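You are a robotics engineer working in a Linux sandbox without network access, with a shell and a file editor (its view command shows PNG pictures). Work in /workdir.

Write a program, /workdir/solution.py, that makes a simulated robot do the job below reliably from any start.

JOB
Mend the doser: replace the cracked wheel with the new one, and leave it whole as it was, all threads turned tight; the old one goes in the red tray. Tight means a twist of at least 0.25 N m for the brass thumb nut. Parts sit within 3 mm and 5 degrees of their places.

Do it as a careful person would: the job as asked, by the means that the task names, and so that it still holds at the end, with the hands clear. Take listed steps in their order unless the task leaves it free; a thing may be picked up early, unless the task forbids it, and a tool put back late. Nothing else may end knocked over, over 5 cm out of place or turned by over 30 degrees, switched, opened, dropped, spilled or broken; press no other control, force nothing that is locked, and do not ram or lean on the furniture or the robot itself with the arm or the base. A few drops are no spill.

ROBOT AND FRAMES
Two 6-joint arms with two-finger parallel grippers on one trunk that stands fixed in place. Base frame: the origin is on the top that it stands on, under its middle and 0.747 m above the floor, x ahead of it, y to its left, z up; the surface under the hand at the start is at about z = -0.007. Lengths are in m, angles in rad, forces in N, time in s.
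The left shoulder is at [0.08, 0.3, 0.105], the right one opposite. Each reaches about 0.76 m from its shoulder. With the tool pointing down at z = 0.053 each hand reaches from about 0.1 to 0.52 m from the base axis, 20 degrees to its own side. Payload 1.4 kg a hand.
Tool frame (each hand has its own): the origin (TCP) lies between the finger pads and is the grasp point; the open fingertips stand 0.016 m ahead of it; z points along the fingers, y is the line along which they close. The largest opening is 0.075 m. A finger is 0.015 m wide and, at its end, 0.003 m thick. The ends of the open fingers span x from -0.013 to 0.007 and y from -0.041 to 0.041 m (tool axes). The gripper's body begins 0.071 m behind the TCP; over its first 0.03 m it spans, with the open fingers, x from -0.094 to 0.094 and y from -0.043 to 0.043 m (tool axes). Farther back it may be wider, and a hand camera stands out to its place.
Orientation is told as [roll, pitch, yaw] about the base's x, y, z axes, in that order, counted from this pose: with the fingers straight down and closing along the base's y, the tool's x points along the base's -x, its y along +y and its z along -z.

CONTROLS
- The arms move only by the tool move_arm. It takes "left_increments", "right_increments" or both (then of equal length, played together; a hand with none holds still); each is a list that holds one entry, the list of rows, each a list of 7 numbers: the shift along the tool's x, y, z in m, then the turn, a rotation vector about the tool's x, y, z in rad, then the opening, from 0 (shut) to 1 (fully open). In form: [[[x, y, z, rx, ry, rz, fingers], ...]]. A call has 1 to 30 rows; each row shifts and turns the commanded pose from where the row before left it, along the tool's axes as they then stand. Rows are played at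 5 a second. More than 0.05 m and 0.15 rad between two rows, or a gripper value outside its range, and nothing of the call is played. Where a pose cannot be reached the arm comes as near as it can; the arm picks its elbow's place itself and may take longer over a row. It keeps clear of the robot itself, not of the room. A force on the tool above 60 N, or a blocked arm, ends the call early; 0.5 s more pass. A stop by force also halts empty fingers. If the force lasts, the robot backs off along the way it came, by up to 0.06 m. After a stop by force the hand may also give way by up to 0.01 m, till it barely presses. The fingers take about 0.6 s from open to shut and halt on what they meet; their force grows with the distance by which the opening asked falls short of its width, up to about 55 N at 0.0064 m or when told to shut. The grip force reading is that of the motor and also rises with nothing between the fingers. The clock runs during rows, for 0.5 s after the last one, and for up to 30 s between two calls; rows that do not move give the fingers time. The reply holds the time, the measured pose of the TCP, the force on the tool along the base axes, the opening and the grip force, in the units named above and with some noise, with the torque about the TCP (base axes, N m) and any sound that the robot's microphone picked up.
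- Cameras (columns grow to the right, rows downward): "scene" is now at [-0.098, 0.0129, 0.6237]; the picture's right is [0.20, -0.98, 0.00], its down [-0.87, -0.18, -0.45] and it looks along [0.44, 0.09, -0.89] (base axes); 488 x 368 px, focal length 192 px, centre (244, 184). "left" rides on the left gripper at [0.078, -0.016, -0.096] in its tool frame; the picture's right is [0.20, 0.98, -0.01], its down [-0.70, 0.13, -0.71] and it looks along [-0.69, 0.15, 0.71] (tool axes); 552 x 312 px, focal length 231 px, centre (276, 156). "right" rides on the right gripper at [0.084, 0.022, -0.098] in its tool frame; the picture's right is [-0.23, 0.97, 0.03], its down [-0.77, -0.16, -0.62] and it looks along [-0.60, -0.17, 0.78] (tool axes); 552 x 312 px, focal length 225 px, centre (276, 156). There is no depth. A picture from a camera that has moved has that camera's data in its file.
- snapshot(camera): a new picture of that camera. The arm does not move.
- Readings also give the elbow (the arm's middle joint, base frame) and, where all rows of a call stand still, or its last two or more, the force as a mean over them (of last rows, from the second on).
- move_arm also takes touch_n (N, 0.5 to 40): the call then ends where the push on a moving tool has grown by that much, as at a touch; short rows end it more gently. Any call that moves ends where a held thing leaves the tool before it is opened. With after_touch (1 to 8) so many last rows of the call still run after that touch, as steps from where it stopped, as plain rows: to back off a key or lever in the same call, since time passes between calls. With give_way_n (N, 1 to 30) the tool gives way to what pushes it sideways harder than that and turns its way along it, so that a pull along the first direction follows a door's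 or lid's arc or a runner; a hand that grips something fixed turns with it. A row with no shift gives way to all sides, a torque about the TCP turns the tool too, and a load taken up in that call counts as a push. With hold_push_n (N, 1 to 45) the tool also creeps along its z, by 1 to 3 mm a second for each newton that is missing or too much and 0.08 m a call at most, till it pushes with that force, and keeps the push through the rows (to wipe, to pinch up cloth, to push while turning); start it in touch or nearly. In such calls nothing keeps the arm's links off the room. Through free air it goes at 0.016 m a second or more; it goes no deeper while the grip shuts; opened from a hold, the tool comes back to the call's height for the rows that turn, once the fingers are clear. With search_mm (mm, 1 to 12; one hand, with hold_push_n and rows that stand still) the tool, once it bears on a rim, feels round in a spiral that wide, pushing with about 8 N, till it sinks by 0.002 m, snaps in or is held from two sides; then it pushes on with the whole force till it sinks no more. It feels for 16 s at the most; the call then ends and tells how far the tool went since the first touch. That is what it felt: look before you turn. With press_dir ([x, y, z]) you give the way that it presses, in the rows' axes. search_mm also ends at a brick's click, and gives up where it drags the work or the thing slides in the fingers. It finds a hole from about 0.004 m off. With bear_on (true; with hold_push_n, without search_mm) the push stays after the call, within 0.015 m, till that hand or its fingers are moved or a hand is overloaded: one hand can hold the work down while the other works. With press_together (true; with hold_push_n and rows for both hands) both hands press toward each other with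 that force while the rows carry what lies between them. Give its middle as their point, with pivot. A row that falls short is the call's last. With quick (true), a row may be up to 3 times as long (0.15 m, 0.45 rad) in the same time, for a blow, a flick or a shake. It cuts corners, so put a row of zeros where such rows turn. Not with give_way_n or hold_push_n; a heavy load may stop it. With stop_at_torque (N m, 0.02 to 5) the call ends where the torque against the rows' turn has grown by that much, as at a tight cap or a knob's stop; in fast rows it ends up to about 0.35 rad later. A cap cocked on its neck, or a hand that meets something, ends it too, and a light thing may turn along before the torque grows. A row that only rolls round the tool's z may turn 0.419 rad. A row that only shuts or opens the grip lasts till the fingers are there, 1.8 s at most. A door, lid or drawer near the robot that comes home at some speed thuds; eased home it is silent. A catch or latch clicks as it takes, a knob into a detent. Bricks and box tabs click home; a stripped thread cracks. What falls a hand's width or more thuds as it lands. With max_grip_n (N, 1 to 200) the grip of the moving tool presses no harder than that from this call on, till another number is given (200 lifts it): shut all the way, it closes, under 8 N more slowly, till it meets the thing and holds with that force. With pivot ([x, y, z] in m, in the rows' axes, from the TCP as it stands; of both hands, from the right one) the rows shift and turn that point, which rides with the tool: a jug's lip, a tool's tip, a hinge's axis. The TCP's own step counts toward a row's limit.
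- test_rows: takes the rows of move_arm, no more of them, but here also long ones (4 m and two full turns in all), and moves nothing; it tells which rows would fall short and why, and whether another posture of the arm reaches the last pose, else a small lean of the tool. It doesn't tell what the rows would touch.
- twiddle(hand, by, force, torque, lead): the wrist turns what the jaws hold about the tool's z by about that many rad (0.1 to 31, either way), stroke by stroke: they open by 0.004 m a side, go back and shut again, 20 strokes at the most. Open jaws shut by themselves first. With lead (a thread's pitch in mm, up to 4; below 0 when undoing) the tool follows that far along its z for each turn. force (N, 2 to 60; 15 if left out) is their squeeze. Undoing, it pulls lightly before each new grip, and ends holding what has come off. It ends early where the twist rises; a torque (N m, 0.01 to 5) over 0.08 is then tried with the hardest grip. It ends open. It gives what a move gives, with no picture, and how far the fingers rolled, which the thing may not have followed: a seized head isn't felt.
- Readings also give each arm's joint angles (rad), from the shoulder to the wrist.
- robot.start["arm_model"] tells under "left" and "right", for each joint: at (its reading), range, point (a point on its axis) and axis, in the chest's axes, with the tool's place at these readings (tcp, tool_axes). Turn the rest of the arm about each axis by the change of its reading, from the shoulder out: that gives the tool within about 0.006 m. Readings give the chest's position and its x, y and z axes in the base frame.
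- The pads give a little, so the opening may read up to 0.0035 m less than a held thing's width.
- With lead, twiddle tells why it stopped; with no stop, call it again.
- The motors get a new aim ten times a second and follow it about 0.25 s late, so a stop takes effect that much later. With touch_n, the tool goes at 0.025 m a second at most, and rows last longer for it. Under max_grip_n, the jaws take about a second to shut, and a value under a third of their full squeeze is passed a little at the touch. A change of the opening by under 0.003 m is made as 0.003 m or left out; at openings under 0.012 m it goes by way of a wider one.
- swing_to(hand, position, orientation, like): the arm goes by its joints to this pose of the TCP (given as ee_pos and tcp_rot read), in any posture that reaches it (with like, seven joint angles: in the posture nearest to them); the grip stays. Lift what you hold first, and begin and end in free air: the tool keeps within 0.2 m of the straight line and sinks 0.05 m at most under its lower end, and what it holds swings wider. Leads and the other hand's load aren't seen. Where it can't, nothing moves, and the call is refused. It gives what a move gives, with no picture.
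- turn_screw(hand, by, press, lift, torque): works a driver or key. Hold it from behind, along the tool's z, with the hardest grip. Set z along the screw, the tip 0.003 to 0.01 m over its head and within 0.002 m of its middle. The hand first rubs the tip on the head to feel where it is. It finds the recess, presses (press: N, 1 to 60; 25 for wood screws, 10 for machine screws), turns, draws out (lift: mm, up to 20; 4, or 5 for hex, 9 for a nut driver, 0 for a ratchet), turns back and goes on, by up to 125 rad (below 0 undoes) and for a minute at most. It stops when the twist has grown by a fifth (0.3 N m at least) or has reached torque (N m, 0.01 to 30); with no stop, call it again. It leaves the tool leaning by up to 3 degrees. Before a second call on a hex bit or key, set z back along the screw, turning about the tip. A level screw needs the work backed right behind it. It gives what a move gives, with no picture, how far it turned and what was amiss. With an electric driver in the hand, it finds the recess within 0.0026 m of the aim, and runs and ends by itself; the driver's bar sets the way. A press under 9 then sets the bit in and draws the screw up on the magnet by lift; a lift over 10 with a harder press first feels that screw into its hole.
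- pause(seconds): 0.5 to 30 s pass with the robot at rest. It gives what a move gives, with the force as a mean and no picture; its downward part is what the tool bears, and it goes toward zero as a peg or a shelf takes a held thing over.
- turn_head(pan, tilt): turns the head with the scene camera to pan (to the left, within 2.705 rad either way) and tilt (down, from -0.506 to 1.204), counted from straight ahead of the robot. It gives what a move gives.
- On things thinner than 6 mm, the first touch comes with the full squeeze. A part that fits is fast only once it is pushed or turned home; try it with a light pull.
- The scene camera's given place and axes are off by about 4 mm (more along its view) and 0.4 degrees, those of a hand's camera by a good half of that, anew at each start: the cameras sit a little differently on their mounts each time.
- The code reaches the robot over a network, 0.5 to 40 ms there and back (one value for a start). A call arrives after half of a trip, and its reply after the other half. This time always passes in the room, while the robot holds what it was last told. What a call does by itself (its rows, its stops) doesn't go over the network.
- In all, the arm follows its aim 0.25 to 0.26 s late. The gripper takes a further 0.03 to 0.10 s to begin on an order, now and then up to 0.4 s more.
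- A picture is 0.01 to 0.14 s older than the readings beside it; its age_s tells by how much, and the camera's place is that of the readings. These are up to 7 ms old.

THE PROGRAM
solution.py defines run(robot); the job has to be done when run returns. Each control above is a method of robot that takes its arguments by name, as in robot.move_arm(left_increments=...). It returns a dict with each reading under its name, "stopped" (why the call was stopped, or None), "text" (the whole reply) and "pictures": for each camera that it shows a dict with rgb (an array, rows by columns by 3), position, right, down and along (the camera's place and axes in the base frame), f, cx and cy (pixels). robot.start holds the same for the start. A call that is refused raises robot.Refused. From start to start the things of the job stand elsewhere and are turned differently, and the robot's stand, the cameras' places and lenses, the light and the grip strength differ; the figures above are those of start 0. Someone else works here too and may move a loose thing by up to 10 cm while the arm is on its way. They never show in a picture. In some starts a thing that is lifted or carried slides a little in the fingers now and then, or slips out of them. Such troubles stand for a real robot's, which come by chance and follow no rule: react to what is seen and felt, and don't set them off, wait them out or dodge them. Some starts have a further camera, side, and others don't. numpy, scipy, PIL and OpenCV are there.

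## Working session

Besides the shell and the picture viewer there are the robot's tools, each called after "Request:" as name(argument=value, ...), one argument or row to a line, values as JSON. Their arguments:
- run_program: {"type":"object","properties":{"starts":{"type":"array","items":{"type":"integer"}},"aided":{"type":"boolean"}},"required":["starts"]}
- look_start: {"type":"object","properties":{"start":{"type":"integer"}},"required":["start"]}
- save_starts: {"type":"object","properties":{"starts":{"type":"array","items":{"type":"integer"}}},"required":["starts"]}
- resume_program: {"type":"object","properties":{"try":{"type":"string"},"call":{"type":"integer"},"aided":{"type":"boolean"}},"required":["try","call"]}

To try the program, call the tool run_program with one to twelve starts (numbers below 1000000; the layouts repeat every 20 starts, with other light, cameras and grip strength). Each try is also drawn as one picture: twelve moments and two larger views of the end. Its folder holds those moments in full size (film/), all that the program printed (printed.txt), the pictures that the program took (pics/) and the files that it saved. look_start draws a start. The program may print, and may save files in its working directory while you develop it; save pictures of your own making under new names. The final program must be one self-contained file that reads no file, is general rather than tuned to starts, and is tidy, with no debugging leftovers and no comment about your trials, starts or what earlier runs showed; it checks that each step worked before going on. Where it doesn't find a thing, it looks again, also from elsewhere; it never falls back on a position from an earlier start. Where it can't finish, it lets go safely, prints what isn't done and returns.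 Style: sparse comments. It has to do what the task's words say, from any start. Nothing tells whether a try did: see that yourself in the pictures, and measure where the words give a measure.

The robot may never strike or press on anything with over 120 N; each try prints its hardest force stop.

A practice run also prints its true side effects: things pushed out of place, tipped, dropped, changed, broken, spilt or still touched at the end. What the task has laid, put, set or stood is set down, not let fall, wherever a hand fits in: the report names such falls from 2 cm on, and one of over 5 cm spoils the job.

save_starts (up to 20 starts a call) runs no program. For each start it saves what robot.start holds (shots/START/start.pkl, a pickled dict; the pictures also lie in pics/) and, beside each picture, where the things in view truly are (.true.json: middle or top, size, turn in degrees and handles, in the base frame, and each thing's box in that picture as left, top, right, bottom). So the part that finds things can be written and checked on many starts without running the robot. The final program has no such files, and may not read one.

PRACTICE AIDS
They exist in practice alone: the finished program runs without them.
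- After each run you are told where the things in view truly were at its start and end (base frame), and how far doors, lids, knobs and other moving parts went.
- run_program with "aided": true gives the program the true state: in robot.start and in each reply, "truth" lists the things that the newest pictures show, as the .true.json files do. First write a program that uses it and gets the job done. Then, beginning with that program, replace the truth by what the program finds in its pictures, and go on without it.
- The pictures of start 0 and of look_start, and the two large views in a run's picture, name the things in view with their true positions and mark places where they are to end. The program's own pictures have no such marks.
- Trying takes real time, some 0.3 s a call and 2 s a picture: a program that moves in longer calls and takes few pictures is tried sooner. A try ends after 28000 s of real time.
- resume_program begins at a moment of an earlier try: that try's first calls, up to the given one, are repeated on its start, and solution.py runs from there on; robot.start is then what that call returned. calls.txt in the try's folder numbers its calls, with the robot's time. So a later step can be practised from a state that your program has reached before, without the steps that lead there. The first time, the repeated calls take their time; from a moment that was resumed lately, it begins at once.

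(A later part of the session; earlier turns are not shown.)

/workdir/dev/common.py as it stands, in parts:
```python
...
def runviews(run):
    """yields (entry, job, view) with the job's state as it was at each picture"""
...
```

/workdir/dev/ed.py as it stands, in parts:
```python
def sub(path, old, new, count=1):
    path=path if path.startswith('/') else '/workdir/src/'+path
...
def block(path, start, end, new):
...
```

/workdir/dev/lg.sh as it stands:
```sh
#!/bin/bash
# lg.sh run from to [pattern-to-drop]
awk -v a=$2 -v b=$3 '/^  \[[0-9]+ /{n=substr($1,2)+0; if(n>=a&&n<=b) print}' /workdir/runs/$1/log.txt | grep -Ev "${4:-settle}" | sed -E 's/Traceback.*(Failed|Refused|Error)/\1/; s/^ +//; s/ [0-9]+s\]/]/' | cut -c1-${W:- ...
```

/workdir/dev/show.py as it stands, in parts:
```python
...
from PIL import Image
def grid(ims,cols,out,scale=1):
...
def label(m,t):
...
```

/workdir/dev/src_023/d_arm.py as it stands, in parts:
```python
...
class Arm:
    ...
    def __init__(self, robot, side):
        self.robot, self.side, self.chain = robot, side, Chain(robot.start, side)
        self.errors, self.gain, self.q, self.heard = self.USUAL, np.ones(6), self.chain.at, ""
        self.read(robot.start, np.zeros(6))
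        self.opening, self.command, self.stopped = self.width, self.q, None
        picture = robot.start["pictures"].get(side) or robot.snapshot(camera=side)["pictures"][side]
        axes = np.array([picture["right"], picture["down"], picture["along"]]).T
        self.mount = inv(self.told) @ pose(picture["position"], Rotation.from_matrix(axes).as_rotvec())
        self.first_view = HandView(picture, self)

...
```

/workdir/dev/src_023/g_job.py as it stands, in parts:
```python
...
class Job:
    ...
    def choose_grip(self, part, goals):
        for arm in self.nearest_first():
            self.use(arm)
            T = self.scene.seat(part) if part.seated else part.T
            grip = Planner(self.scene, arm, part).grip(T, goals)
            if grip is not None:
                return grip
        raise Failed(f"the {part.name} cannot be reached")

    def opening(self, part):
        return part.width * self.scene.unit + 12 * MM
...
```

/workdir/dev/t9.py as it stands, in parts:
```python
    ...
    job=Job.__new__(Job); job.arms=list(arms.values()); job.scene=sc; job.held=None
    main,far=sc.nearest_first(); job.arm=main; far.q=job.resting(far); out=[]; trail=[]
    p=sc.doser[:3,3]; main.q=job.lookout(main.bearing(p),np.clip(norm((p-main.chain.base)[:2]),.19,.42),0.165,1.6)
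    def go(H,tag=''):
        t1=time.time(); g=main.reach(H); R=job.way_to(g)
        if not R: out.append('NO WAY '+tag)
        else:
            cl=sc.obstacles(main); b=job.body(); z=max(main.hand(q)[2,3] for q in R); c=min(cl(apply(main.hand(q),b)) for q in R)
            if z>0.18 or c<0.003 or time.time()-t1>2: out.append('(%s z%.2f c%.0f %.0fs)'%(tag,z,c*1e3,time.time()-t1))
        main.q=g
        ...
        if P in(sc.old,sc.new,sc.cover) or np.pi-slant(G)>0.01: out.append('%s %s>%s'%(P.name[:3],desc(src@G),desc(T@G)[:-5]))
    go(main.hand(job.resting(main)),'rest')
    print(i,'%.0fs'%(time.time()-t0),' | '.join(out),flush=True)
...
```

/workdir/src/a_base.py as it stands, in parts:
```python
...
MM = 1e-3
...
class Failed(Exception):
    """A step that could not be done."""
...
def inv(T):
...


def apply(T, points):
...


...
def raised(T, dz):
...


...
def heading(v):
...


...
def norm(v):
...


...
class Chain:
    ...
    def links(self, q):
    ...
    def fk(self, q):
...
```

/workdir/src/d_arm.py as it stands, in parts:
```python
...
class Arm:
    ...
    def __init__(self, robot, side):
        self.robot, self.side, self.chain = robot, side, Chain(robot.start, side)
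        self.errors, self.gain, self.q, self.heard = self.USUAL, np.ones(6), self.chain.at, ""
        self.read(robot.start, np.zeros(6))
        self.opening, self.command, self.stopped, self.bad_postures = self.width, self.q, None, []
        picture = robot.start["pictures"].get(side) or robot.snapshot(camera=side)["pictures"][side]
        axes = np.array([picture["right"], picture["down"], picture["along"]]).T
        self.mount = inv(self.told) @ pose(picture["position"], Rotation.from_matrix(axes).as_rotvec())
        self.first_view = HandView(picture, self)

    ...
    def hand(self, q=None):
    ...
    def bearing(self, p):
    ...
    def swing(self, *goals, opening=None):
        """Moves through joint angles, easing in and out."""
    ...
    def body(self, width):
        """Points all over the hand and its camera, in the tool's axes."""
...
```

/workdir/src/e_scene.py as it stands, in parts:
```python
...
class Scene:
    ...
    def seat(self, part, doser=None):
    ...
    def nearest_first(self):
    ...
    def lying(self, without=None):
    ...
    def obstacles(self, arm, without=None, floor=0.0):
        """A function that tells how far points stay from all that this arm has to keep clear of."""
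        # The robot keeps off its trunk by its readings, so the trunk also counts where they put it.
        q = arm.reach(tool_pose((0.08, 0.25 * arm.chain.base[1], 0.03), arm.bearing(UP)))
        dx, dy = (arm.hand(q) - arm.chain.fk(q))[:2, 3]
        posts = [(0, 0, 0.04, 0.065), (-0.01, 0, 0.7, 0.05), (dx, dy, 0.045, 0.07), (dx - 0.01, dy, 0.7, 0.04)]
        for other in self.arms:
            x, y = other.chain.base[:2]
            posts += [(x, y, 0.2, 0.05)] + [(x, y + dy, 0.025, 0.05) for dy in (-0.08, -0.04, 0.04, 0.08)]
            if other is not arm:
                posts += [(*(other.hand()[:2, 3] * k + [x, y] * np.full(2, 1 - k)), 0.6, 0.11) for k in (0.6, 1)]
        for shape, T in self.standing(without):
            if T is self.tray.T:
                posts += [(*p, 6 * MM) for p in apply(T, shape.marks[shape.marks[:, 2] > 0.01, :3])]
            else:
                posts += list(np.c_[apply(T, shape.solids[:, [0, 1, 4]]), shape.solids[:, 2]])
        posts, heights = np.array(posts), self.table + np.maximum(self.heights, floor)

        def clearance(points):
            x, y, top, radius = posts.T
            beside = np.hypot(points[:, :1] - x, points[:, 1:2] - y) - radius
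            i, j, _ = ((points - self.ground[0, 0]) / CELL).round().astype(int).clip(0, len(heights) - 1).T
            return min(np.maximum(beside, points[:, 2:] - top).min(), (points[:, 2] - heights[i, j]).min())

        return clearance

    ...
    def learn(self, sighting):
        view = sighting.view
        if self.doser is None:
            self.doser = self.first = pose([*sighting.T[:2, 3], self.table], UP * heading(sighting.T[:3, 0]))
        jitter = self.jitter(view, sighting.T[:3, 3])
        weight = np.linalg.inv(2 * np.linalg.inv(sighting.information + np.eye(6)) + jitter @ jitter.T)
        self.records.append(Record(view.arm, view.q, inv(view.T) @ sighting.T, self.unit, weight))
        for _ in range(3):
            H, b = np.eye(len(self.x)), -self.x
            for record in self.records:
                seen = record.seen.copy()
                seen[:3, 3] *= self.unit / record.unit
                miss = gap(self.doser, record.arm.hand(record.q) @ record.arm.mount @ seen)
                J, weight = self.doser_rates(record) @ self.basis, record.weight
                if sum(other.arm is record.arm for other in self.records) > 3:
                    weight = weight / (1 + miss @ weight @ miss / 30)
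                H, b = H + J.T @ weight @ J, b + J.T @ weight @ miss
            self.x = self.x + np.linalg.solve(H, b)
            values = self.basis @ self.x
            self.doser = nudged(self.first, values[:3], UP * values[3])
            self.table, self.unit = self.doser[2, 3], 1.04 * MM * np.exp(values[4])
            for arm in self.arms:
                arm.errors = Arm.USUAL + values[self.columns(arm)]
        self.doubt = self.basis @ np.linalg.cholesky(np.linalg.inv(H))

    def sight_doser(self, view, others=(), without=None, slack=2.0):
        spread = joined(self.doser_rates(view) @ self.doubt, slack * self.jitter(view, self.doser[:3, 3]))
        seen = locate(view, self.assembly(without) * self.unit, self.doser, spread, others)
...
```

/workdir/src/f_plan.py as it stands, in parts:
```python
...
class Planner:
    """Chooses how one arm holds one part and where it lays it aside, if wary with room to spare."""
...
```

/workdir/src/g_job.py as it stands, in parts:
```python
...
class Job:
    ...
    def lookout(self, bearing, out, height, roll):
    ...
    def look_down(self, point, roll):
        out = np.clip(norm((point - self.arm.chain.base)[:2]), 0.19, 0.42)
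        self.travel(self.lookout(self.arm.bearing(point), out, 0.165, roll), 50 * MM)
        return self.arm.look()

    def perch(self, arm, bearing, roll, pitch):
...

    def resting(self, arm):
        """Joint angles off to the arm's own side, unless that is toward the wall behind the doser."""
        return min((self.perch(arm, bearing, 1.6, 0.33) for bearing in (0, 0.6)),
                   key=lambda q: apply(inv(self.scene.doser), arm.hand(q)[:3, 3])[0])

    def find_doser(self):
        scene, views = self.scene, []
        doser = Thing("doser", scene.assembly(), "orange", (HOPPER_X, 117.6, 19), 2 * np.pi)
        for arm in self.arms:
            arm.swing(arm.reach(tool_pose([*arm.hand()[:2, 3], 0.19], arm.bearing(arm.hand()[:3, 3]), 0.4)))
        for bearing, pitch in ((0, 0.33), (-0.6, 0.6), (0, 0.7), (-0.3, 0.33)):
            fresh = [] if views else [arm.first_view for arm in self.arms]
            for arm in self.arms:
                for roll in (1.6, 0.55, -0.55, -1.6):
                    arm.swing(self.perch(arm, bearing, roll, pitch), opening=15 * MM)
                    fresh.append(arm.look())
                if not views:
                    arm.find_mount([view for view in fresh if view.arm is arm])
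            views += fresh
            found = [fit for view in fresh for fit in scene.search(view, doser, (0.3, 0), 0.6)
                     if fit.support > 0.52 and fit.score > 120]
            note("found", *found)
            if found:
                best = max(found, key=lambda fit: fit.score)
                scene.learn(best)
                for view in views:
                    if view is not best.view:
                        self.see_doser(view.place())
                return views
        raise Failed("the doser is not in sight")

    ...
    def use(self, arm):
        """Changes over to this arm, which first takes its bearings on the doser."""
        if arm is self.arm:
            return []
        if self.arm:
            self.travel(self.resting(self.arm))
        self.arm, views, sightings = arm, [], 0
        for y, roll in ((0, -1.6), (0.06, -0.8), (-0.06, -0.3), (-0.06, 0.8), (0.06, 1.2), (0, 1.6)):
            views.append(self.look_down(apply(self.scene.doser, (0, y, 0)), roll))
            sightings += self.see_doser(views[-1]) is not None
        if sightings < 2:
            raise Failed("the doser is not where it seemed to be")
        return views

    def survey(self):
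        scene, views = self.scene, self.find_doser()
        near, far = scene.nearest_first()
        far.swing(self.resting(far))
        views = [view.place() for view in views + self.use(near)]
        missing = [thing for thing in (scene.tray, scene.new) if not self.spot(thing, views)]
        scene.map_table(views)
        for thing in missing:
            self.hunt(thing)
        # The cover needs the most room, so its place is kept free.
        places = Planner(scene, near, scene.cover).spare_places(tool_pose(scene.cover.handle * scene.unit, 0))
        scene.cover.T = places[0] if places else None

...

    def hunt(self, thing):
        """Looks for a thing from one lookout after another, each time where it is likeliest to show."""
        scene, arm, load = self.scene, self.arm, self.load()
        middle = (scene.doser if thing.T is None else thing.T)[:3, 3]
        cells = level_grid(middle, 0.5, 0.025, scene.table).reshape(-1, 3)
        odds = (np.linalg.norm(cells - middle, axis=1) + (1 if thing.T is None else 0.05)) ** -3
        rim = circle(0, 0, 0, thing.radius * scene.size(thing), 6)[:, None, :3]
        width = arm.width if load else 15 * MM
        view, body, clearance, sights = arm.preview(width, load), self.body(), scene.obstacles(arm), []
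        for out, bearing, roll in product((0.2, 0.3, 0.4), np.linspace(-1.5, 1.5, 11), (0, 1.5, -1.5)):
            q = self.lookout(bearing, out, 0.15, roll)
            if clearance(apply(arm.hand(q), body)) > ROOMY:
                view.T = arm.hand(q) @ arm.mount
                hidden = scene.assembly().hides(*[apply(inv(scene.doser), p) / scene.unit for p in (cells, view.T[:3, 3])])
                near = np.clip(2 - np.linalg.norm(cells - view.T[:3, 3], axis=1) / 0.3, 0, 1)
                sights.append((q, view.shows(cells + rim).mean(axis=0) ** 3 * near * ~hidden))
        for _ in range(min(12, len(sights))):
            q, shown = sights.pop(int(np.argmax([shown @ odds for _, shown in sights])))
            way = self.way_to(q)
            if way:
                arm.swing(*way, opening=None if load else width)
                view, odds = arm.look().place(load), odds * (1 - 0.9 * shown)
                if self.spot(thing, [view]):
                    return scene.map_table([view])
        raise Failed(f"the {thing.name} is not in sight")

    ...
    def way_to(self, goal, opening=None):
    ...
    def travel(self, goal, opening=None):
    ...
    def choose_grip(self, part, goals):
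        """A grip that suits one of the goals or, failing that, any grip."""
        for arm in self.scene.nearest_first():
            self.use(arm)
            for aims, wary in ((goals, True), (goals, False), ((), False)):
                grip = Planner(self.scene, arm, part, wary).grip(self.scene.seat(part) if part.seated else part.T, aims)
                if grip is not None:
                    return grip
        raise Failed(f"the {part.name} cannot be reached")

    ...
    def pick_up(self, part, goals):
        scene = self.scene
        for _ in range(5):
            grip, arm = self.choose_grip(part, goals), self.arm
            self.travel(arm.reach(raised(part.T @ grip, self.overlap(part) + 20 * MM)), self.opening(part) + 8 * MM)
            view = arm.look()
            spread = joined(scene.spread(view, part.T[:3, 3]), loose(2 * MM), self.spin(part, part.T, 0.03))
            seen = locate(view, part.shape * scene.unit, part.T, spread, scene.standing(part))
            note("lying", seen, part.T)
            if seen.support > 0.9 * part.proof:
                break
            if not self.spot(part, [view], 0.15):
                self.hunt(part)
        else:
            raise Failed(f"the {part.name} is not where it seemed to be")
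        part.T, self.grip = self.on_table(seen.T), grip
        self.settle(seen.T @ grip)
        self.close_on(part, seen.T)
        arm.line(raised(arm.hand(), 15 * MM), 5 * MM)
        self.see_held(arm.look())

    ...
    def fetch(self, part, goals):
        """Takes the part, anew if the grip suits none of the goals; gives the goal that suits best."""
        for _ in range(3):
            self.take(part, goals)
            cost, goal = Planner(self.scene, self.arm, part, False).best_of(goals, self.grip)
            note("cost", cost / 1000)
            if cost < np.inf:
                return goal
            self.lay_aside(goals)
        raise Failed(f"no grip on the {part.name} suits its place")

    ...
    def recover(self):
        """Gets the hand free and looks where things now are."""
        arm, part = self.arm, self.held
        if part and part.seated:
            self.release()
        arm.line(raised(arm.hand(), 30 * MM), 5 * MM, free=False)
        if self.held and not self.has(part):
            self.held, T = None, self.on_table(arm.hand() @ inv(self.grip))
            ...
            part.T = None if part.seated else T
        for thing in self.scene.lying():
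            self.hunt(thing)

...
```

```bash
cd /workdir/dev; W=120 ./lg.sh 030_start103 0 90 xxx | head -70; cat > a_.py <<'EOF'
from common import *
ims=[]
for e,job,v in runviews('030_start103'):
    print(e['call'],e['side'][0],(v.hand[:3,3]*1e3).round().astype(int),end='; '); ims.append(label(v.rgb,e['call']))
grid(ims[:8]+ims[-8:],4,'/tmp/o.png',0.7)
EOF
python a_.py
```

```text
[1] === step 9 put_on knob
[4] doser 0.69/455/1.3 [ 5.3 -19.6 -5.2 -45.1 16.1 -1.2]
[4] TROUBLE Failed: there is no clear way for the hand
[7] spot red tray 0.39/44/2.5
[9] spot red tray 
[11] spot red tray 0.58/38/1.1
[13] spot red tray 
[15] spot red tray 0.41/49/2.1 0.11/60/0.3
[17] spot red tray 
[19] spot red tray 0.35/33/1.6
[19] TROUBLE Failed: the red tray is not in sight
[22] spot red tray 0.70/49/1.8
[24] spot cracked wheel 0.73/124/1.4 0.69/16/1.8 0.24/105/2.6
[26] spot knob 0.79/81/1.0 0.40/54/2.7 0.24/82/0.5
[29] doser 0.64/372/1.2 [-1.3 -0.5 -0.4 -1.5 3.3 -0.6]
[31] doser 0.60/205/1.1 [ 0.5 -0.6 0.8 -3.4 -0.1 2.3]
[33] doser 0.63/497/0.8 [ 0.5 0. -0.5 -0.2 -0.4 1.1]
[35] doser 0.67/286/1.3 [ 0. -0.7 -0.1 2.3 -1. -2.7]
[37] doser 0.70/502/1.1 [-0. 0.8 0.3 1.7 -2.4 0.8]
[39] doser 0.66/370/1.2 [ 0.3 -0.1 0. 2.6 -2.7 -3.8]
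[41] lying 0.55/81/1.2 [ 0.6 -1.3 1.2 -1.6 0.5 1.6]
[42] settle [ -0.7 1. -20.5 -3.6 20.4 9.6]
[42] TROUBLE Failed: something is in the hand's way
[45] spot red tray 0.74/84/2.6
[47] spot cracked wheel 0.75/164/3.7 0.20/146/2.3
[49] spot knob 0.79/81/0.3 0.71/14/2.1 0.27/80/3.1
[51] lying 0.53/81/1.2 [ 2. -0.9 1.1 -1.3 0.4 2.4]
[51] spot knob 0.53/80/1.1 0.19/49/1.3 0.13/73/0.5
[53] spot knob 0.77/81/1.2 0.25/79/1.4
[55] lying 0.53/81/1.3 [ 0.8 -1.3 1.3 -1.5 0.8 1.7]
[55] spot knob 0.53/81/1.3 0.25/48/1.2 0.14/68/1.2
[57] spot knob 0.78/81/0.7 0.24/79/0.3
[59] lying 0.54/81/1.3 [ 1.2 -1.3 1.3 -1.7 0.6 2. ]
[59] spot knob 0.53/81/1.4 0.27/48/0.9 0.17/73/1.6
[61] spot knob 0.77/80/0.8 0.24/80/0.8
[63] lying 0.51/79/1.3 [ 1.5 -1.9 1.3 -1.6 0.7 2.4]
[63] spot knob 0.51/80/1.2 0.28/50/1.8 0.13/71/1.5
[65] spot knob 0.77/81/0.7 0.24/80/3.2
[67] lying 0.54/80/1.2 [ 1. -1.5 1.2 -1.6 0.6 1.9]
[68] settle [ 0.2 1.2 -19.6 -7.7 19.6 -2.7]
[68] TROUBLE Failed: something is in the hand's way
[71] spot red tray 0.76/83/2.0
[73] spot cracked wheel 0.77/163/3.4 0.23/143/2.0
[75] spot knob 0.79/81/0.7 0.21/80/0.7
[77] lying 0.49/81/1.2 [ 1.5 -1.2 1.2 -1.4 0.4 2.2]
[77] spot knob 0.50/81/1.2 0.20/44/0.7 0.13/72/0.8
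[79] spot knob 0.75/80/0.7 0.25/80/1.2
[81] lying 0.56/81/1.2 [ 1.9 -0.9 1.1 -1.4 0.6 2.4]
[82] settle [ -0.1 1.5 -20.1 -1. 19. 1.6]
[82] TROUBLE Failed: something is in the hand's way
4 r [169 108 159]; 7 r [ 90 101 148]; 9 r [207  74 142]; 11 r [249 -66 142]; 13 r [169 -22 142]; 15 r [387 -78 142]; 17 r [ 135 -114  140]; 19 r [248 -68 141]; 22 r [207  75 142]; 24 r [204  72 139]; 26 r [169 -19 140]; 29 l [230 213 155]; 31 l [250 286 156]; 33 l [197 164 156]; 35 l [196 168 158]; 37 l [249 285 158]; 39 l [230 214 157]; 41 l [ 70 114  49]; 45 l [252 360 119]; 47 l [251 359 132]; 49 l [248  66 142]; 51 l [ 70 112  51]; 53 l [247  65 141]; 55 l [ 70 112  51]; 57 l [249  64 142]; 59 l [ 69 112  52]; 61 l [249  62 141]; 63 l [ 69 113  52]; 65 l [247  66 141]; 67 l [ 69 112  51]; 71 l [252 360 117]; 73 l [250 360 134]; 75 l [248  66 144]; 77 l [ 70 112  51]; 79 l [249  63 141]; 81 l [ 69 112  51]; 
```

View /tmp/o.png

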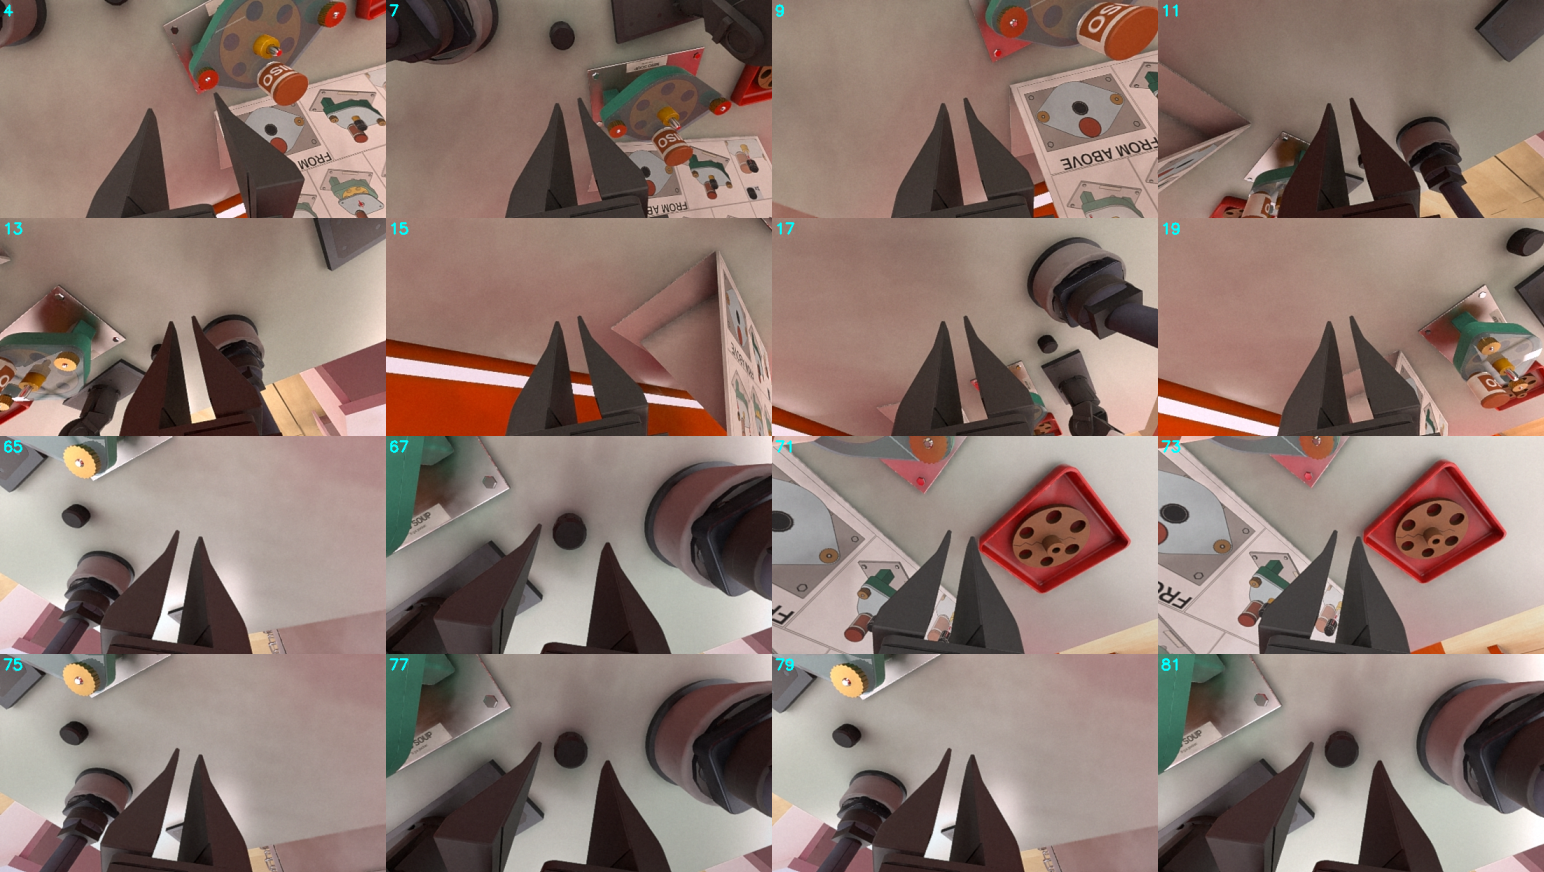

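```bash
cd /workdir/dev; cat > a_.py <<'EOF'
from common import *
for e,job,v in runviews('030_start103'):
    if e['call']==41:
        a=job.arm; sc=job.scene; H=raised(v.hand,-0.019); print(v.q,H,sc.doser[:3,3],heading(sc.doser[:3,0]))
        B=a.body(0.05); cl=sc.obstacles(a,sc.knob); c=np.array([cl(p[None]) for p in apply(H,B)])
        for k in np.argsort(c)[:6]: print(B[k]*1e3,apply(H,B[k])*1e3,c[k]*1e3)
        L=a.chain.links(v.q); T=a.chain.fk(v.q)
        for i in range(6): p=apply(L[i],a.chain.points[i]); print(i,p*1e3,apply(inv(T),p)*1e3)
        print('cam',a.mount[:3,3]*1e3,(H@a.mount)[:3,3]*1e3,[sc.seat(n)[:3,3]*1e3 for n in sc.nuts])
EOF
python a_.py; cd ..; cat > solution.py <<'EOF'
def run(robot):
    print(robot.start['text'][:330])
    for c in ('left','right','side'):
        try: r=robot.snapshot(camera=c)
        except Exception as e: print(e)
    robot.turn_head(pan=0.6,tilt=1.2); robot.snapshot(camera='scene')
EOF
```

```text
[ 2.13 -0.53  2.57  0.9   1.84 -1.9 ] [[ 0.61 -0.77  0.2   0.07]
 [-0.74 -0.64 -0.22  0.11]
 [ 0.29 -0.01 -0.96  0.03]
 [ 0.    0.    0.    1.  ]] [ 0.2   0.23 -0.01] -0.1046460539474781
[ 7.48 31.7  -7.65] [48.85 89.34 39.18] -1.12445104831628
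[ 7.37 30.9  -2.9 ] [50.32 88.91 34.61] -1.1174220388099065
[  7.6  32.5 -12.4] [47.38 89.76 43.75] -1.0974564804021592
[ 7.25 30.1   1.85] [51.79 88.49 30.04] -1.0763798613202118
[ 7.13 29.3   6.6 ] [53.26 88.06 25.47] -1.001385211581468
[ 7.02 28.5  11.35] [54.74 87.64 20.9 ] -0.8925486240589503
0 [ 60.1 299.8  64. ] [-126.22 -152.19  -63.58]
1 [ 49.43 282.89 104.9 ] [-108.2  -129.3   -98.57]
2 [120.07 394.83 333.37] [ -74.02 -231.9  -339.45]
3 [-10.82 187.58 274.02] [ -25.59   -6.28 -237.69]
4 [-39.03 142.71 208.96] [ -31.08   37.36 -166.23]
5 [-14.01 164.97 167.98] [ -43.98    0.05 -130.98]
cam [ 78.5  -18.2  -92.34] [113.95  87.17 141.47] [array([209.14, 306.21,  65.55]), array([192.83, 150.95,  65.55])]
```

Request:
resume_program(
  try="030_start103",
  call=585,
  aided=true,
)

```text
start 103: the program crashed; ended at 832 s after 4 calls; force stops 0; side effects: the hand isn't clear of doser knob; picture: runs/031_start103/film.png
truly, at the start (base frame, m): doser cover middle [0.199, 0.229, 0.087], turned -97.0 degrees; red tray top [0.232, 0.502, -0.005], turned -96.0 degrees; leaflet middle [0.481, 0.301, 0.131], turned -111.0 degrees; red tray middle [0.232, 0.502, 0.003], turned -96.0 degrees; sealed noodle cup middle [0.471, -0.622, 0.301], turned -95.0 degrees
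truly, at the end (base frame, m): doser cover middle [0.199, 0.228, 0.087], turned -97.0 degrees; black doser knob middle [0.067, 0.116, 0.003], turned 10.0 degrees; cracked wheel middle [0.231, 0.499, 0.012], turned -46.0 degrees; red tray top [0.232, 0.502, -0.005], turned -96.0 degrees; sealed noodle cup middle [0.471, -0.622, 0.301], turned -95.0 degrees; red tray middle [0.232, 0.502, 0.003], turned -96.0 degrees
clock: 832.2
left_ee_pos: [0.0328, 0.0915, 0.0415]
left_tcp_rot: [0.1, 0.331, 2.285]
left_force: [-2.7, 5.7, 29.5]
left_wrist_torque: [2.77, 0.01, 0.36]
left_gripper_width: 0.0503
left_grasp_force: 0.0
left_joint angles: [2.122, -0.499, 0.0, 2.635, 0.805, 1.854, -1.922]
left_elbow: [0.116, 0.3908, 0.337]
right_ee_pos: [0.2232, -
Traceback (most recent call last):
  File "solution.py", line 6, in run
    robot.turn_head(pan=0.6,tilt=1.2); robot.snapshot(camera='scene')
    ~~~~~~~~~~~~~~~^^^^^^^^^^^^^^^^^^
Refused: no such method
```

```bash
cd /workdir/dev; cat > a_.py <<'EOF'
from common import *
fs=sorted(glob.glob('../runs/031_start103/pics/*.png')); print(fs)
ims=[np.array(Image.open(f).convert('RGB')) for f in fs]+[v.rgb for e,job,v in runviews('030_start103') if e['call']==7]
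grid([(255*(m/255.)**0.6).astype(np.uint8) for m in ims],2,'/tmp/o.png',1.4)
EOF
python a_.py
```

```text
['../runs/031_start103/pics/641_left.png', '../runs/031_start103/pics/642_right.png', '../runs/031_start103/pics/643_side.png']
```

View /tmp/o.png

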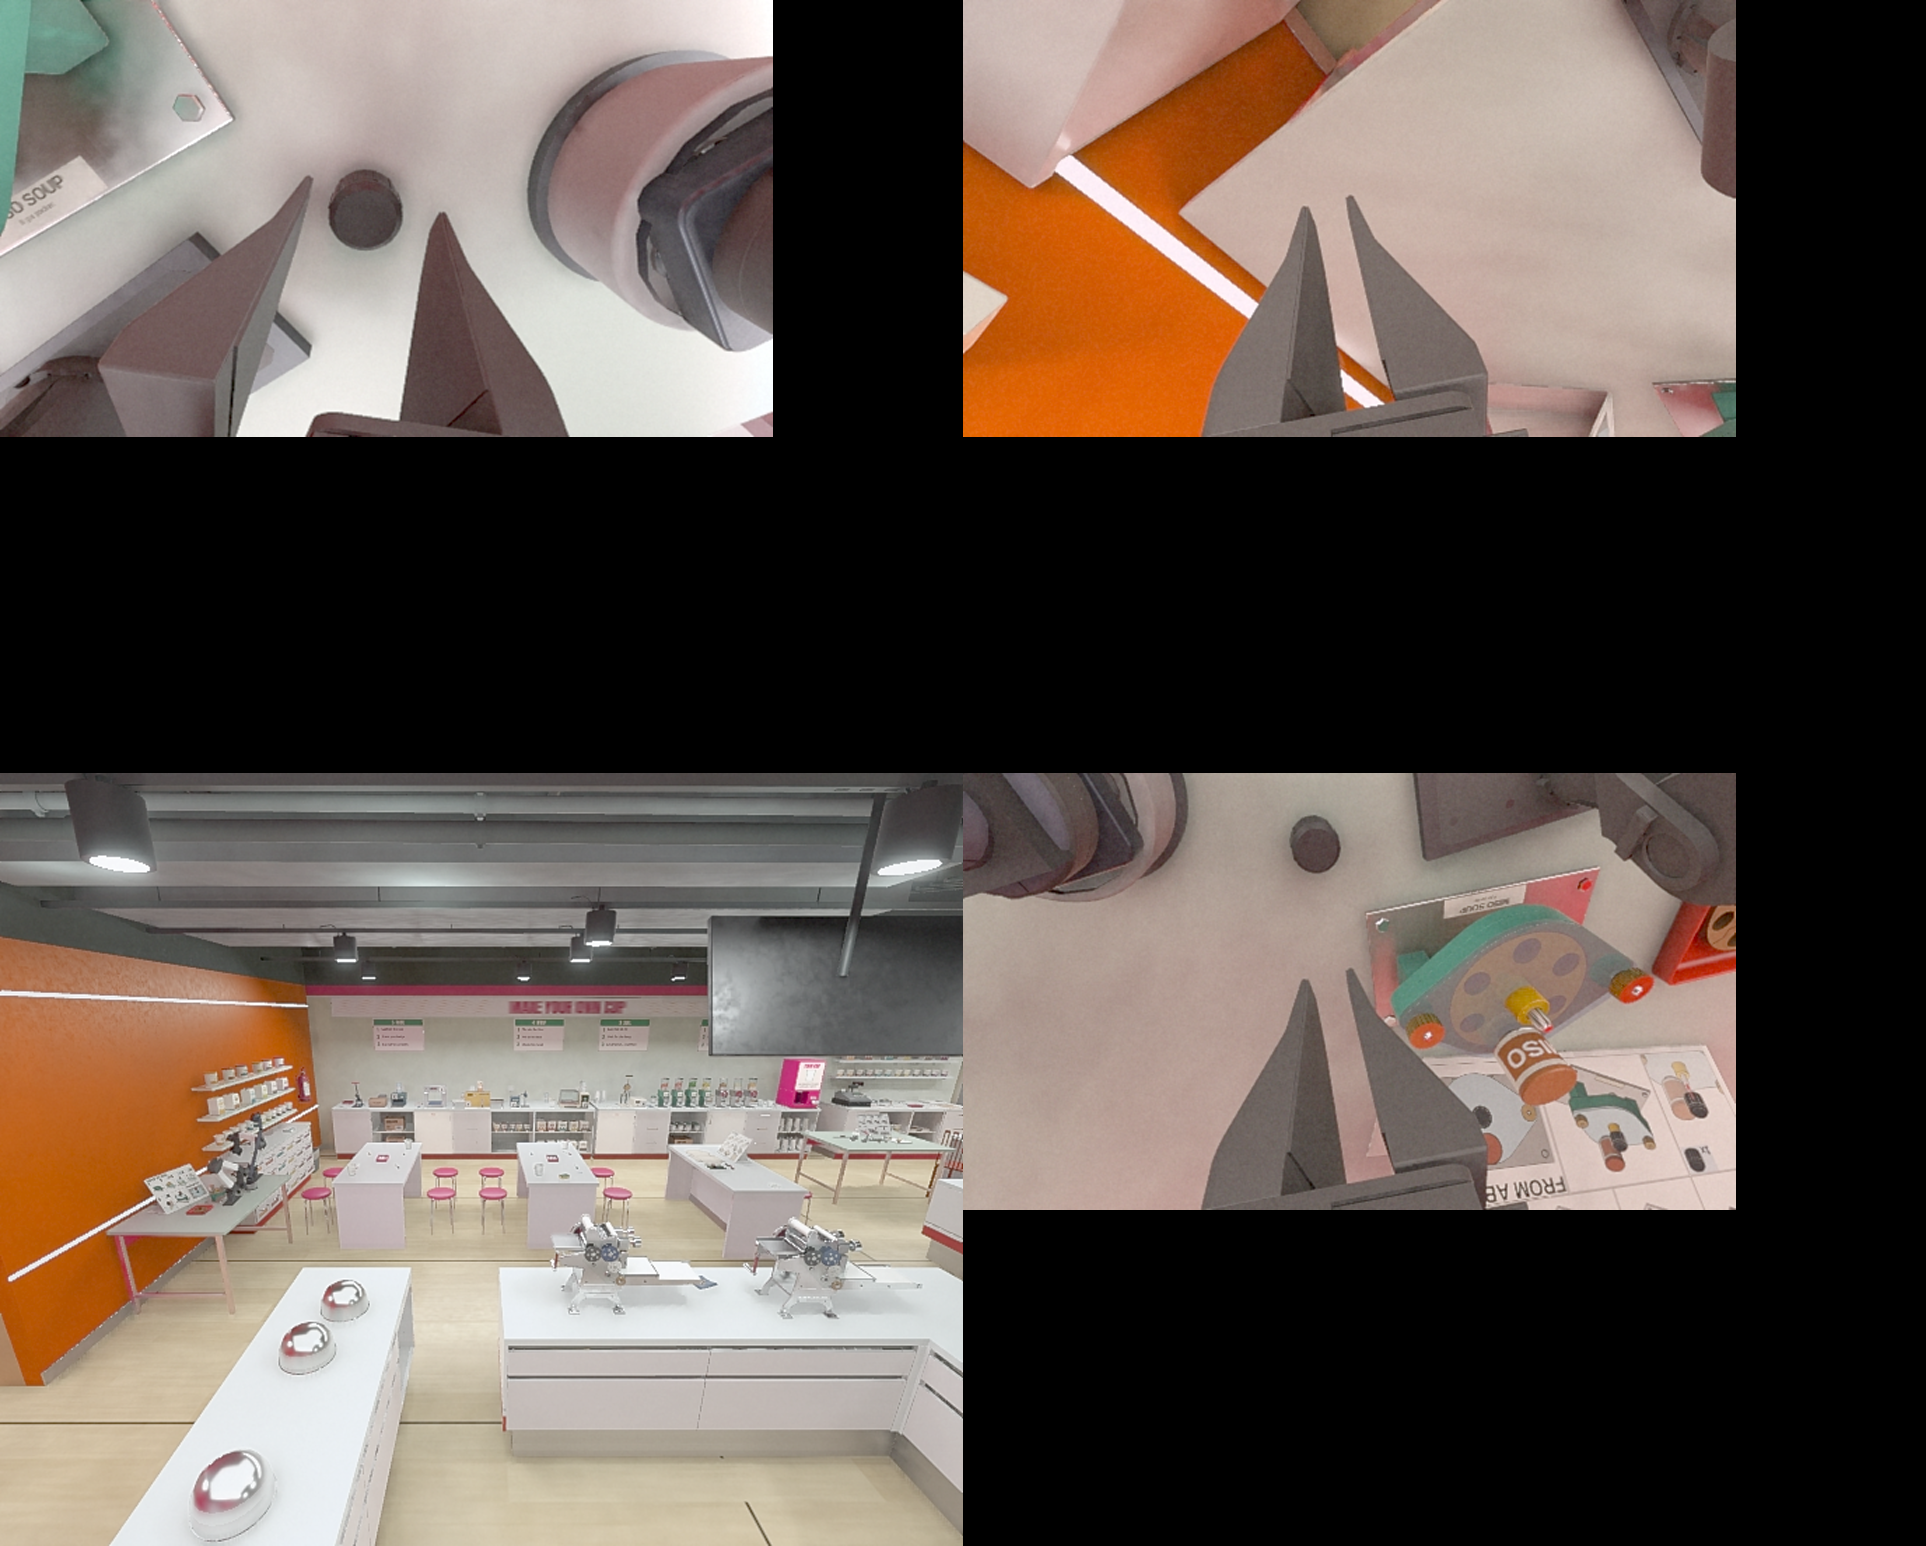

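```bash
cd /workdir/dev; cat > e_.py <<'EOF'
from ed import *
sub('e_scene.py','[(x, y + dy, 0.025, 0.05) for dy in (-0.08, -0.04, 0.04, 0.08)]','[(x, y + dy, 0.065, 0.05) for dy in (-0.08, -0.04, 0.04, 0.08)]')
sub('e_scene.py','''                posts += [(*(other.hand()[:2, 3] * k + [x, y] * np.full(2, 1 - k)), 0.6, 0.11) for k in (0.6, 1)]''',
'''                posts += [(*p, 0.6, 0.11) for p in np.linspace((x, y), other.hand(other.rest)[:2, 3], 3)[1:]]''')
sub('d_arm.py','''        self.opening, self.command, self.stopped, self.bad_postures = self.width, self.q, None, []
''','''        self.opening, self.command, self.stopped = self.width, self.q, None
        self.rest, self.bad_postures = self.q, []
''')
block('g_job.py','    def resting(self, arm):','    def find_doser','')
sub('g_job.py','''        self.travel(self.lookout(self.arm.bearing(point), out, 0.165, roll), 50 * MM)
''','''        way = self.way_to(self.lookout(self.arm.bearing(point), out, 0.165, roll), 50 * MM)
        if way:
            self.arm.swing(*way, opening=50 * MM)
''')
sub('g_job.py','''        far.swing(self.resting(far))
''','''        for arm in self.arms:
            # An arm rests off to its own side, unless that is toward the wall behind the doser.
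            arm.rest = min((self.perch(arm, bearing, 1.6, 0.33) for bearing in (0, 0.6)),
                           key=lambda q: apply(inv(scene.doser), arm.hand(q)[:3, 3])[0])
        far.swing(far.rest)
''')
sub('g_job.py','self.travel(self.resting(self.arm))','self.travel(self.arm.rest)',9)
block('g_job.py','''        for arm in self.scene.nearest_first():
            self.use(arm)''','        raise Failed(f"the {part.name} cannot be reached")','''        T = self.scene.seat(part) if part.seated else part.T
        for aims, arm, wary in product((goals, ()), self.scene.nearest_first(), (True, False)):
            grip = Planner(self.scene, arm, part, wary).grip(T, aims)
            if grip is not None:
                self.use(arm)
                return grip
''')
sub('g_job.py','''            if cost < np.inf:
                return goal''','''            if cost < np.inf and (part is self.scene.old or self.arm is self.scene.nearest_first()[0]):
                return goal''')
sub('g_job.py','''        for _ in range(5):
            grip, arm''','''        for lenience in (0.9, 0.85, 0.75, 0.7, 0.6):
            grip, arm''')
sub('g_job.py','seen.support > 0.9 * part.proof','seen.support > lenience * part.proof')
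sub('g_job.py','def hunt(self, thing):','def hunt(self, thing, needed=True):')
sub('g_job.py','''        raise Failed(f"the {thing.name} is not in sight")''','''        if needed:
            raise Failed(f"the {thing.name} is not in sight")''')
sub('g_job.py','''        for thing in self.scene.lying():
            self.hunt(thing)''','''        for thing in self.scene.lying():
            self.hunt(thing, needed=False)''')
sub('/workdir/dev/t9.py','far.q=job.resting(far);','''
    for a in (main,far): a.rest=min((job.perch(a,b,1.6,.33) for b in (0,.6)),key=lambda q:apply(inv(sc.doser),a.hand(q)[:3,3])[0])
    far.q=far.rest;''')
sub('/workdir/dev/t9.py','job.resting(main)','main.rest')
sub('/workdir/dev/t9.py','z>0.18 or','z>0.21 or')
EOF
python e_.py; export OMP_NUM_THREADS=1 OPENBLAS_NUM_THREADS=1; (python -W ignore t9.py /tmp/o1.png 0 1 2 3 4 5 6 7 8 9 > /tmp/p1 2>&1 &  python -W ignore t9.py /tmp/o2.png 10 11 12 13 14 15 16 17 18 19 > /tmp/p2 2>&1; wait); cat /tmp/p1 /tmp/p2 | grep -E '\(|NO|Error|^(2|3|10) ' | cut -c1-330
cat > x6.py <<'EOF'
_cost = Planner.cost
def _c(self, T, grip):
    if self.arm is self.scene.nearest_first()[0] and T[2, 3] < self.scene.table + 0.03 and norm((T[:3, 3] - self.arm.chain.base)[:2]) > (0.39 if self.part is self.scene.new else 0.515): return np.inf
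    return _cost(self, T, grip)
Planner.cost = _c
EOF
cd ..; ./build.sh None None dev/x6.py
```

```text
2 12s kno r0.30 -0.5 p0.5>r0.27 -0.2 | cov r0.33 -1.1 p0.0>r0.32 -0.1 | cra r0.30 -0.6 p0.0>r0.45 -1.1 | new r0.13 0.8 p0.0>r0.30 -0.6 | cov r0.32 -0.1 p0.0>r0.33 -1.1
3 21s (to right thumb nut z0.16 c9 2s) | cov r0.19 0.7 p0.0>r0.41 -0.5 | cra r0.15 0.5 p0.0>r0.27 0.1 | (with new wheel z0.15 c-1 0s) | new r0.30 -0.3 p0.0>r0.15 0.5 | cov r0.41 -0.5 p0.0>r0.19 0.7
4 12s kno r0.28 -0.2 p0.5>r0.32 0.0 | cov r0.31 -0.9 p0.0>r0.25 -0.1 | cra r0.28 -0.4 p0.0>r0.43 -0.5 | (with new wheel z0.15 c2 0s) | new r0.21 0.3 p0.0>r0.28 -0.4 | cov r0.25 -0.1 p0.0>r0.31 -0.9 | kno r0.32 0.0 p0.5>r0.28 -0.2
10 13s cov r0.37 0.3 p0.2>r0.31 0.1 | cra r0.33 0.4 p0.3>r0.50 0.1 | (with new wheel z0.15 c-5 0s) | new r0.14 0.7 p0.0>r0.33 0.3 | cov r0.31 0.1 p0.2>r0.37 0.3
```

Request:
run_program(
  starts=[121,129,126,132,123,122],
  aided=true,
)

```text
start 121: the program ran to its end; ended at 877 s after 635 calls; force stops 0; side effects: none; picture: runs/032_start121/film.png
truly, at the start (base frame, m): new wheel middle [0.37, -0.314, 0.01], turned 57.0 degrees; leaflet middle [0.609, 0.066, 0.134], turned -69.0 degrees
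truly, at the end (base frame, m): new wheel middle [0.313, -0.056, 0.064], turned 96.0 degrees; doser cover middle [0.313, -0.056, 0.086], turned -83.0 degrees; brass thumb nut middle [0.304, 0.018, 0.072], turned 78.0 degrees; brass thumb nut middle [0.321, -0.13, 0.072], turned 15.0 degrees; black doser knob middle [0.313, -0.056, 0.092], turned -84.0 degrees; cracked wheel middle [0.255, 0.204, 0.014], turned 58.0 degrees; red tray top [0.255, 0.205, -0.002], turned -92.0 degrees; red tray middle [0.255, 0.205, 0.007], turned -92.0 degrees
The doser is mended.
calls 635 pics 75 clock 877.1 real 884

start 129: the program ran to its end; ended at 755 s after 540 calls; force stops 0; side effects: none; picture: runs/032_start129/film.png
truly, at the start (base frame, m): new wheel middle [0.359, -0.249, 0.01], turned -87.0 degrees; doser cover middle [0.312, -0.069, 0.089], turned -86.0 degrees; brass thumb nut middle [0.317, -0.147, 0.075], turned -86.0 degrees; cracked wheel middle [0.312, -0.069, 0.066], turned -86.0 degrees; red tray top [0.277, 0.207, -0.003], turned -75.0 degrees; red tray middle [0.277, 0.207, 0.006], turned -75.0 degrees; leaflet middle [0.609, -0.011, 0.123], turned -84.0 degrees
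truly, at the end (base frame, m): new wheel middle [0.312, -0.07, 0.066], turned -86.0 degrees; doser cover middle [0.312, -0.069, 0.089], turned -86.0 degrees; brass thumb nut middle [0.306, 0.008, 0.075], turned -67.0 degrees; black doser knob middle [0.312, -0.069, 0.096], turned -86.0 degrees; cracked wheel middle [0.277, 0.209, 0.014], turned 36.0 degrees; red tray top [0.275, 0.209, -0.003], turned -75.0 degrees; red tray middle [0.275, 0.209, 0.006], turned -75.0 degrees
The doser is mended.
calls 540 pics 71 clock 755.5 real 809

start 126: the program ran to its end; ended at 767 s after 562 calls; force stops 0; side effects: none; picture: runs/032_start126/film.png
truly, at the start (base frame, m): new wheel middle [0.106, -0.11, 0.01], turned -8.0 degrees; doser cover middle [0.378, 0.149, 0.091], turned -136.0 degrees; brass thumb nut middle [0.434, 0.205, 0.076], turned -136.0 degrees; brass thumb nut middle [0.322, 0.095, 0.076], turned -136.0 degrees; black doser knob middle [0.378, 0.15, 0.097], turned -136.0 degrees; cracked wheel middle [0.378, 0.15, 0.067], turned -136.0 degrees; red tray top [0.545, 0.34, -0.002], turned -130.0 degrees; red tray middle [0.545, 0.34, 0.006], turned -130.0 degrees; leaflet middle [0.528, -0.153, 0.127], turned -129.0 degrees
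truly, at the end (base frame, m): new wheel middle [0.378, 0.15, 0.067], turned 44.0 degrees; doser cover middle [0.378, 0.15, 0.091], turned -136.0 degrees; brass thumb nut middle [0.434, 0.205, 0.076], turned -54.0 degrees; brass thumb nut middle [0.322, 0.095, 0.076], turned 180.0 degrees; black doser knob middle [0.378, 0.15, 0.097], turned -136.0 degrees; cracked wheel middle [0.547, 0.339, 0.014], turned -100.0 degrees; red tray top [0.545, 0.34, -0.002], turned -130.0 degrees; leaflet middle [0.528, -0.153, 0.127], turned -129.0 degrees; red tray middle [0.545, 0.34, 0.006], turned -130.0 degrees
The doser is mended.
calls 562 pics 74 clock 767.1 real 798

start 132: the program ran to its end; ended at 760 s after 536 calls; force stops 0; side effects: none; picture: runs/032_start132/film.png
truly, at the start (base frame, m): new wheel middle [0.116, -0.113, 0.011], turned 164.0 degrees; doser cover middle [0.38, 0.162, 0.089], turned -141.0 degrees; brass thumb nut middle [0.438, 0.211, 0.075], turned -141.0 degrees; brass thumb nut middle [0.32, 0.114, 0.075], turned -141.0 degrees; black doser knob middle [0.379, 0.163, 0.096], turned -141.0 degrees; cracked wheel middle [0.379, 0.163, 0.067], turned -141.0 degrees; red tray top [0.564, 0.38, -0.001], turned -146.0 degrees; red tray middle [0.564, 0.38, 0.007], turned -146.0 degrees; leaflet middle [0.647, -0.019, 0.119], turned -138.0 degrees
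truly, at the end (base frame, m): new wheel middle [0.38, 0.162, 0.067], turned -81.0 degrees; doser cover middle [0.381, 0.163, 0.089], turned -140.0 degrees; brass thumb nut middle [0.438, 0.211, 0.075], turned -96.0 degrees; brass thumb nut middle [0.32, 0.114, 0.075], turned 127.0 degrees; black doser knob middle [0.379, 0.163, 0.096], turned -139.0 degrees; cracked wheel middle [0.564, 0.38, 0.015], turned -116.0 degrees; red tray top [0.564, 0.38, -0.001], turned -146.0 degrees; red tray middle [0.564, 0.38, 0.007], turned -146.0 degrees; sealed noodle cup middle [-0.014, -0.639, 0.305], turned -138.0 degrees
The doser is mended.
calls 536 pics 71 clock 759.8 real 798

start 123: the program ran to its end; ended at 938 s after 665 calls; force stops 0; side effects: none; picture: runs/032_start123/film.png
truly, at the start (base frame, m): new wheel middle [0.148, 0.011, 0.008], turned 130.0 degrees; doser cover middle [0.199, 0.229, 0.087], turned -97.0 degrees; brass thumb nut middle [0.207, 0.306, 0.073], turned -97.0 degrees; brass thumb nut middle [0.189, 0.151, 0.073], turned -97.0 degrees; black doser knob middle [0.198, 0.229, 0.094], turned -97.0 degrees; cracked wheel middle [0.198, 0.229, 0.064], turned -97.0 degrees; leaflet middle [0.481, 0.301, 0.131], turned -111.0 degrees; red tray middle [0.232, 0.502, 0.003], turned -96.0 degrees
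truly, at the end (base frame, m): new wheel middle [0.198, 0.229, 0.064], turned 83.0 degrees; doser cover middle [0.199, 0.228, 0.087], turned -97.0 degrees; brass thumb nut middle [0.207, 0.306, 0.073], turned 142.0 degrees; brass thumb nut middle [0.189, 0.151, 0.073], turned 106.0 degrees; black doser knob middle [0.198, 0.229, 0.094], turned -94.0 degrees; cracked wheel middle [0.236, 0.5, 0.012], turned 114.0 degrees; red tray top [0.232, 0.501, -0.005], turned -96.0 degrees; red tray middle [0.232, 0.501, 0.003], turned -96.0 degrees; leaflet middle [0.481, 0.301, 0.131], turned -111.0 degrees
Trouble: the left arm was stopped: stopped in row 3 (left hand): the held thing left the tool; the commanded pose is now the measured one.
The doser is mended.
calls 665 pics 65 clock 937.7 real 968

start 122: the program ran to its end; ended at 759 s after 553 calls; force stops 0; side effects: none; picture: runs/032_start122/film.png
truly, at the start (base frame, m): doser cover middle [0.348, 0.234, 0.091], turned -129.0 degrees; brass thumb nut middle [0.396, 0.293, 0.076], turned -129.0 degrees; black doser knob middle [0.347, 0.234, 0.097], turned -129.0 degrees; cracked wheel middle [0.347, 0.234, 0.068], turned -129.0 degrees; red tray top [0.482, 0.469, 0.0], turned -133.0 degrees; red tray middle [0.482, 0.469, 0.008], turned -133.0 degrees; leaflet middle [0.651, 0.121, 0.135], turned -146.0 degrees
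truly, at the end (base frame, m): new wheel middle [0.347, 0.234, 0.068], turned 110.0 degrees; doser cover middle [0.349, 0.234, 0.091], turned -129.0 degrees; brass thumb nut middle [0.396, 0.293, 0.076], turned -163.0 degrees; brass thumb nut middle [0.299, 0.175, 0.076], turned -90.0 degrees; black doser knob middle [0.347, 0.234, 0.097], turned -129.0 degrees; cracked wheel middle [0.482, 0.471, 0.016], turned -143.0 degrees; red tray top [0.482, 0.469, 0.0], turned -133.0 degrees; red tray middle [0.482, 0.469, 0.008], turned -133.0 degrees
The doser is mended.
calls 553 pics 63 clock 759.5 real 775
```

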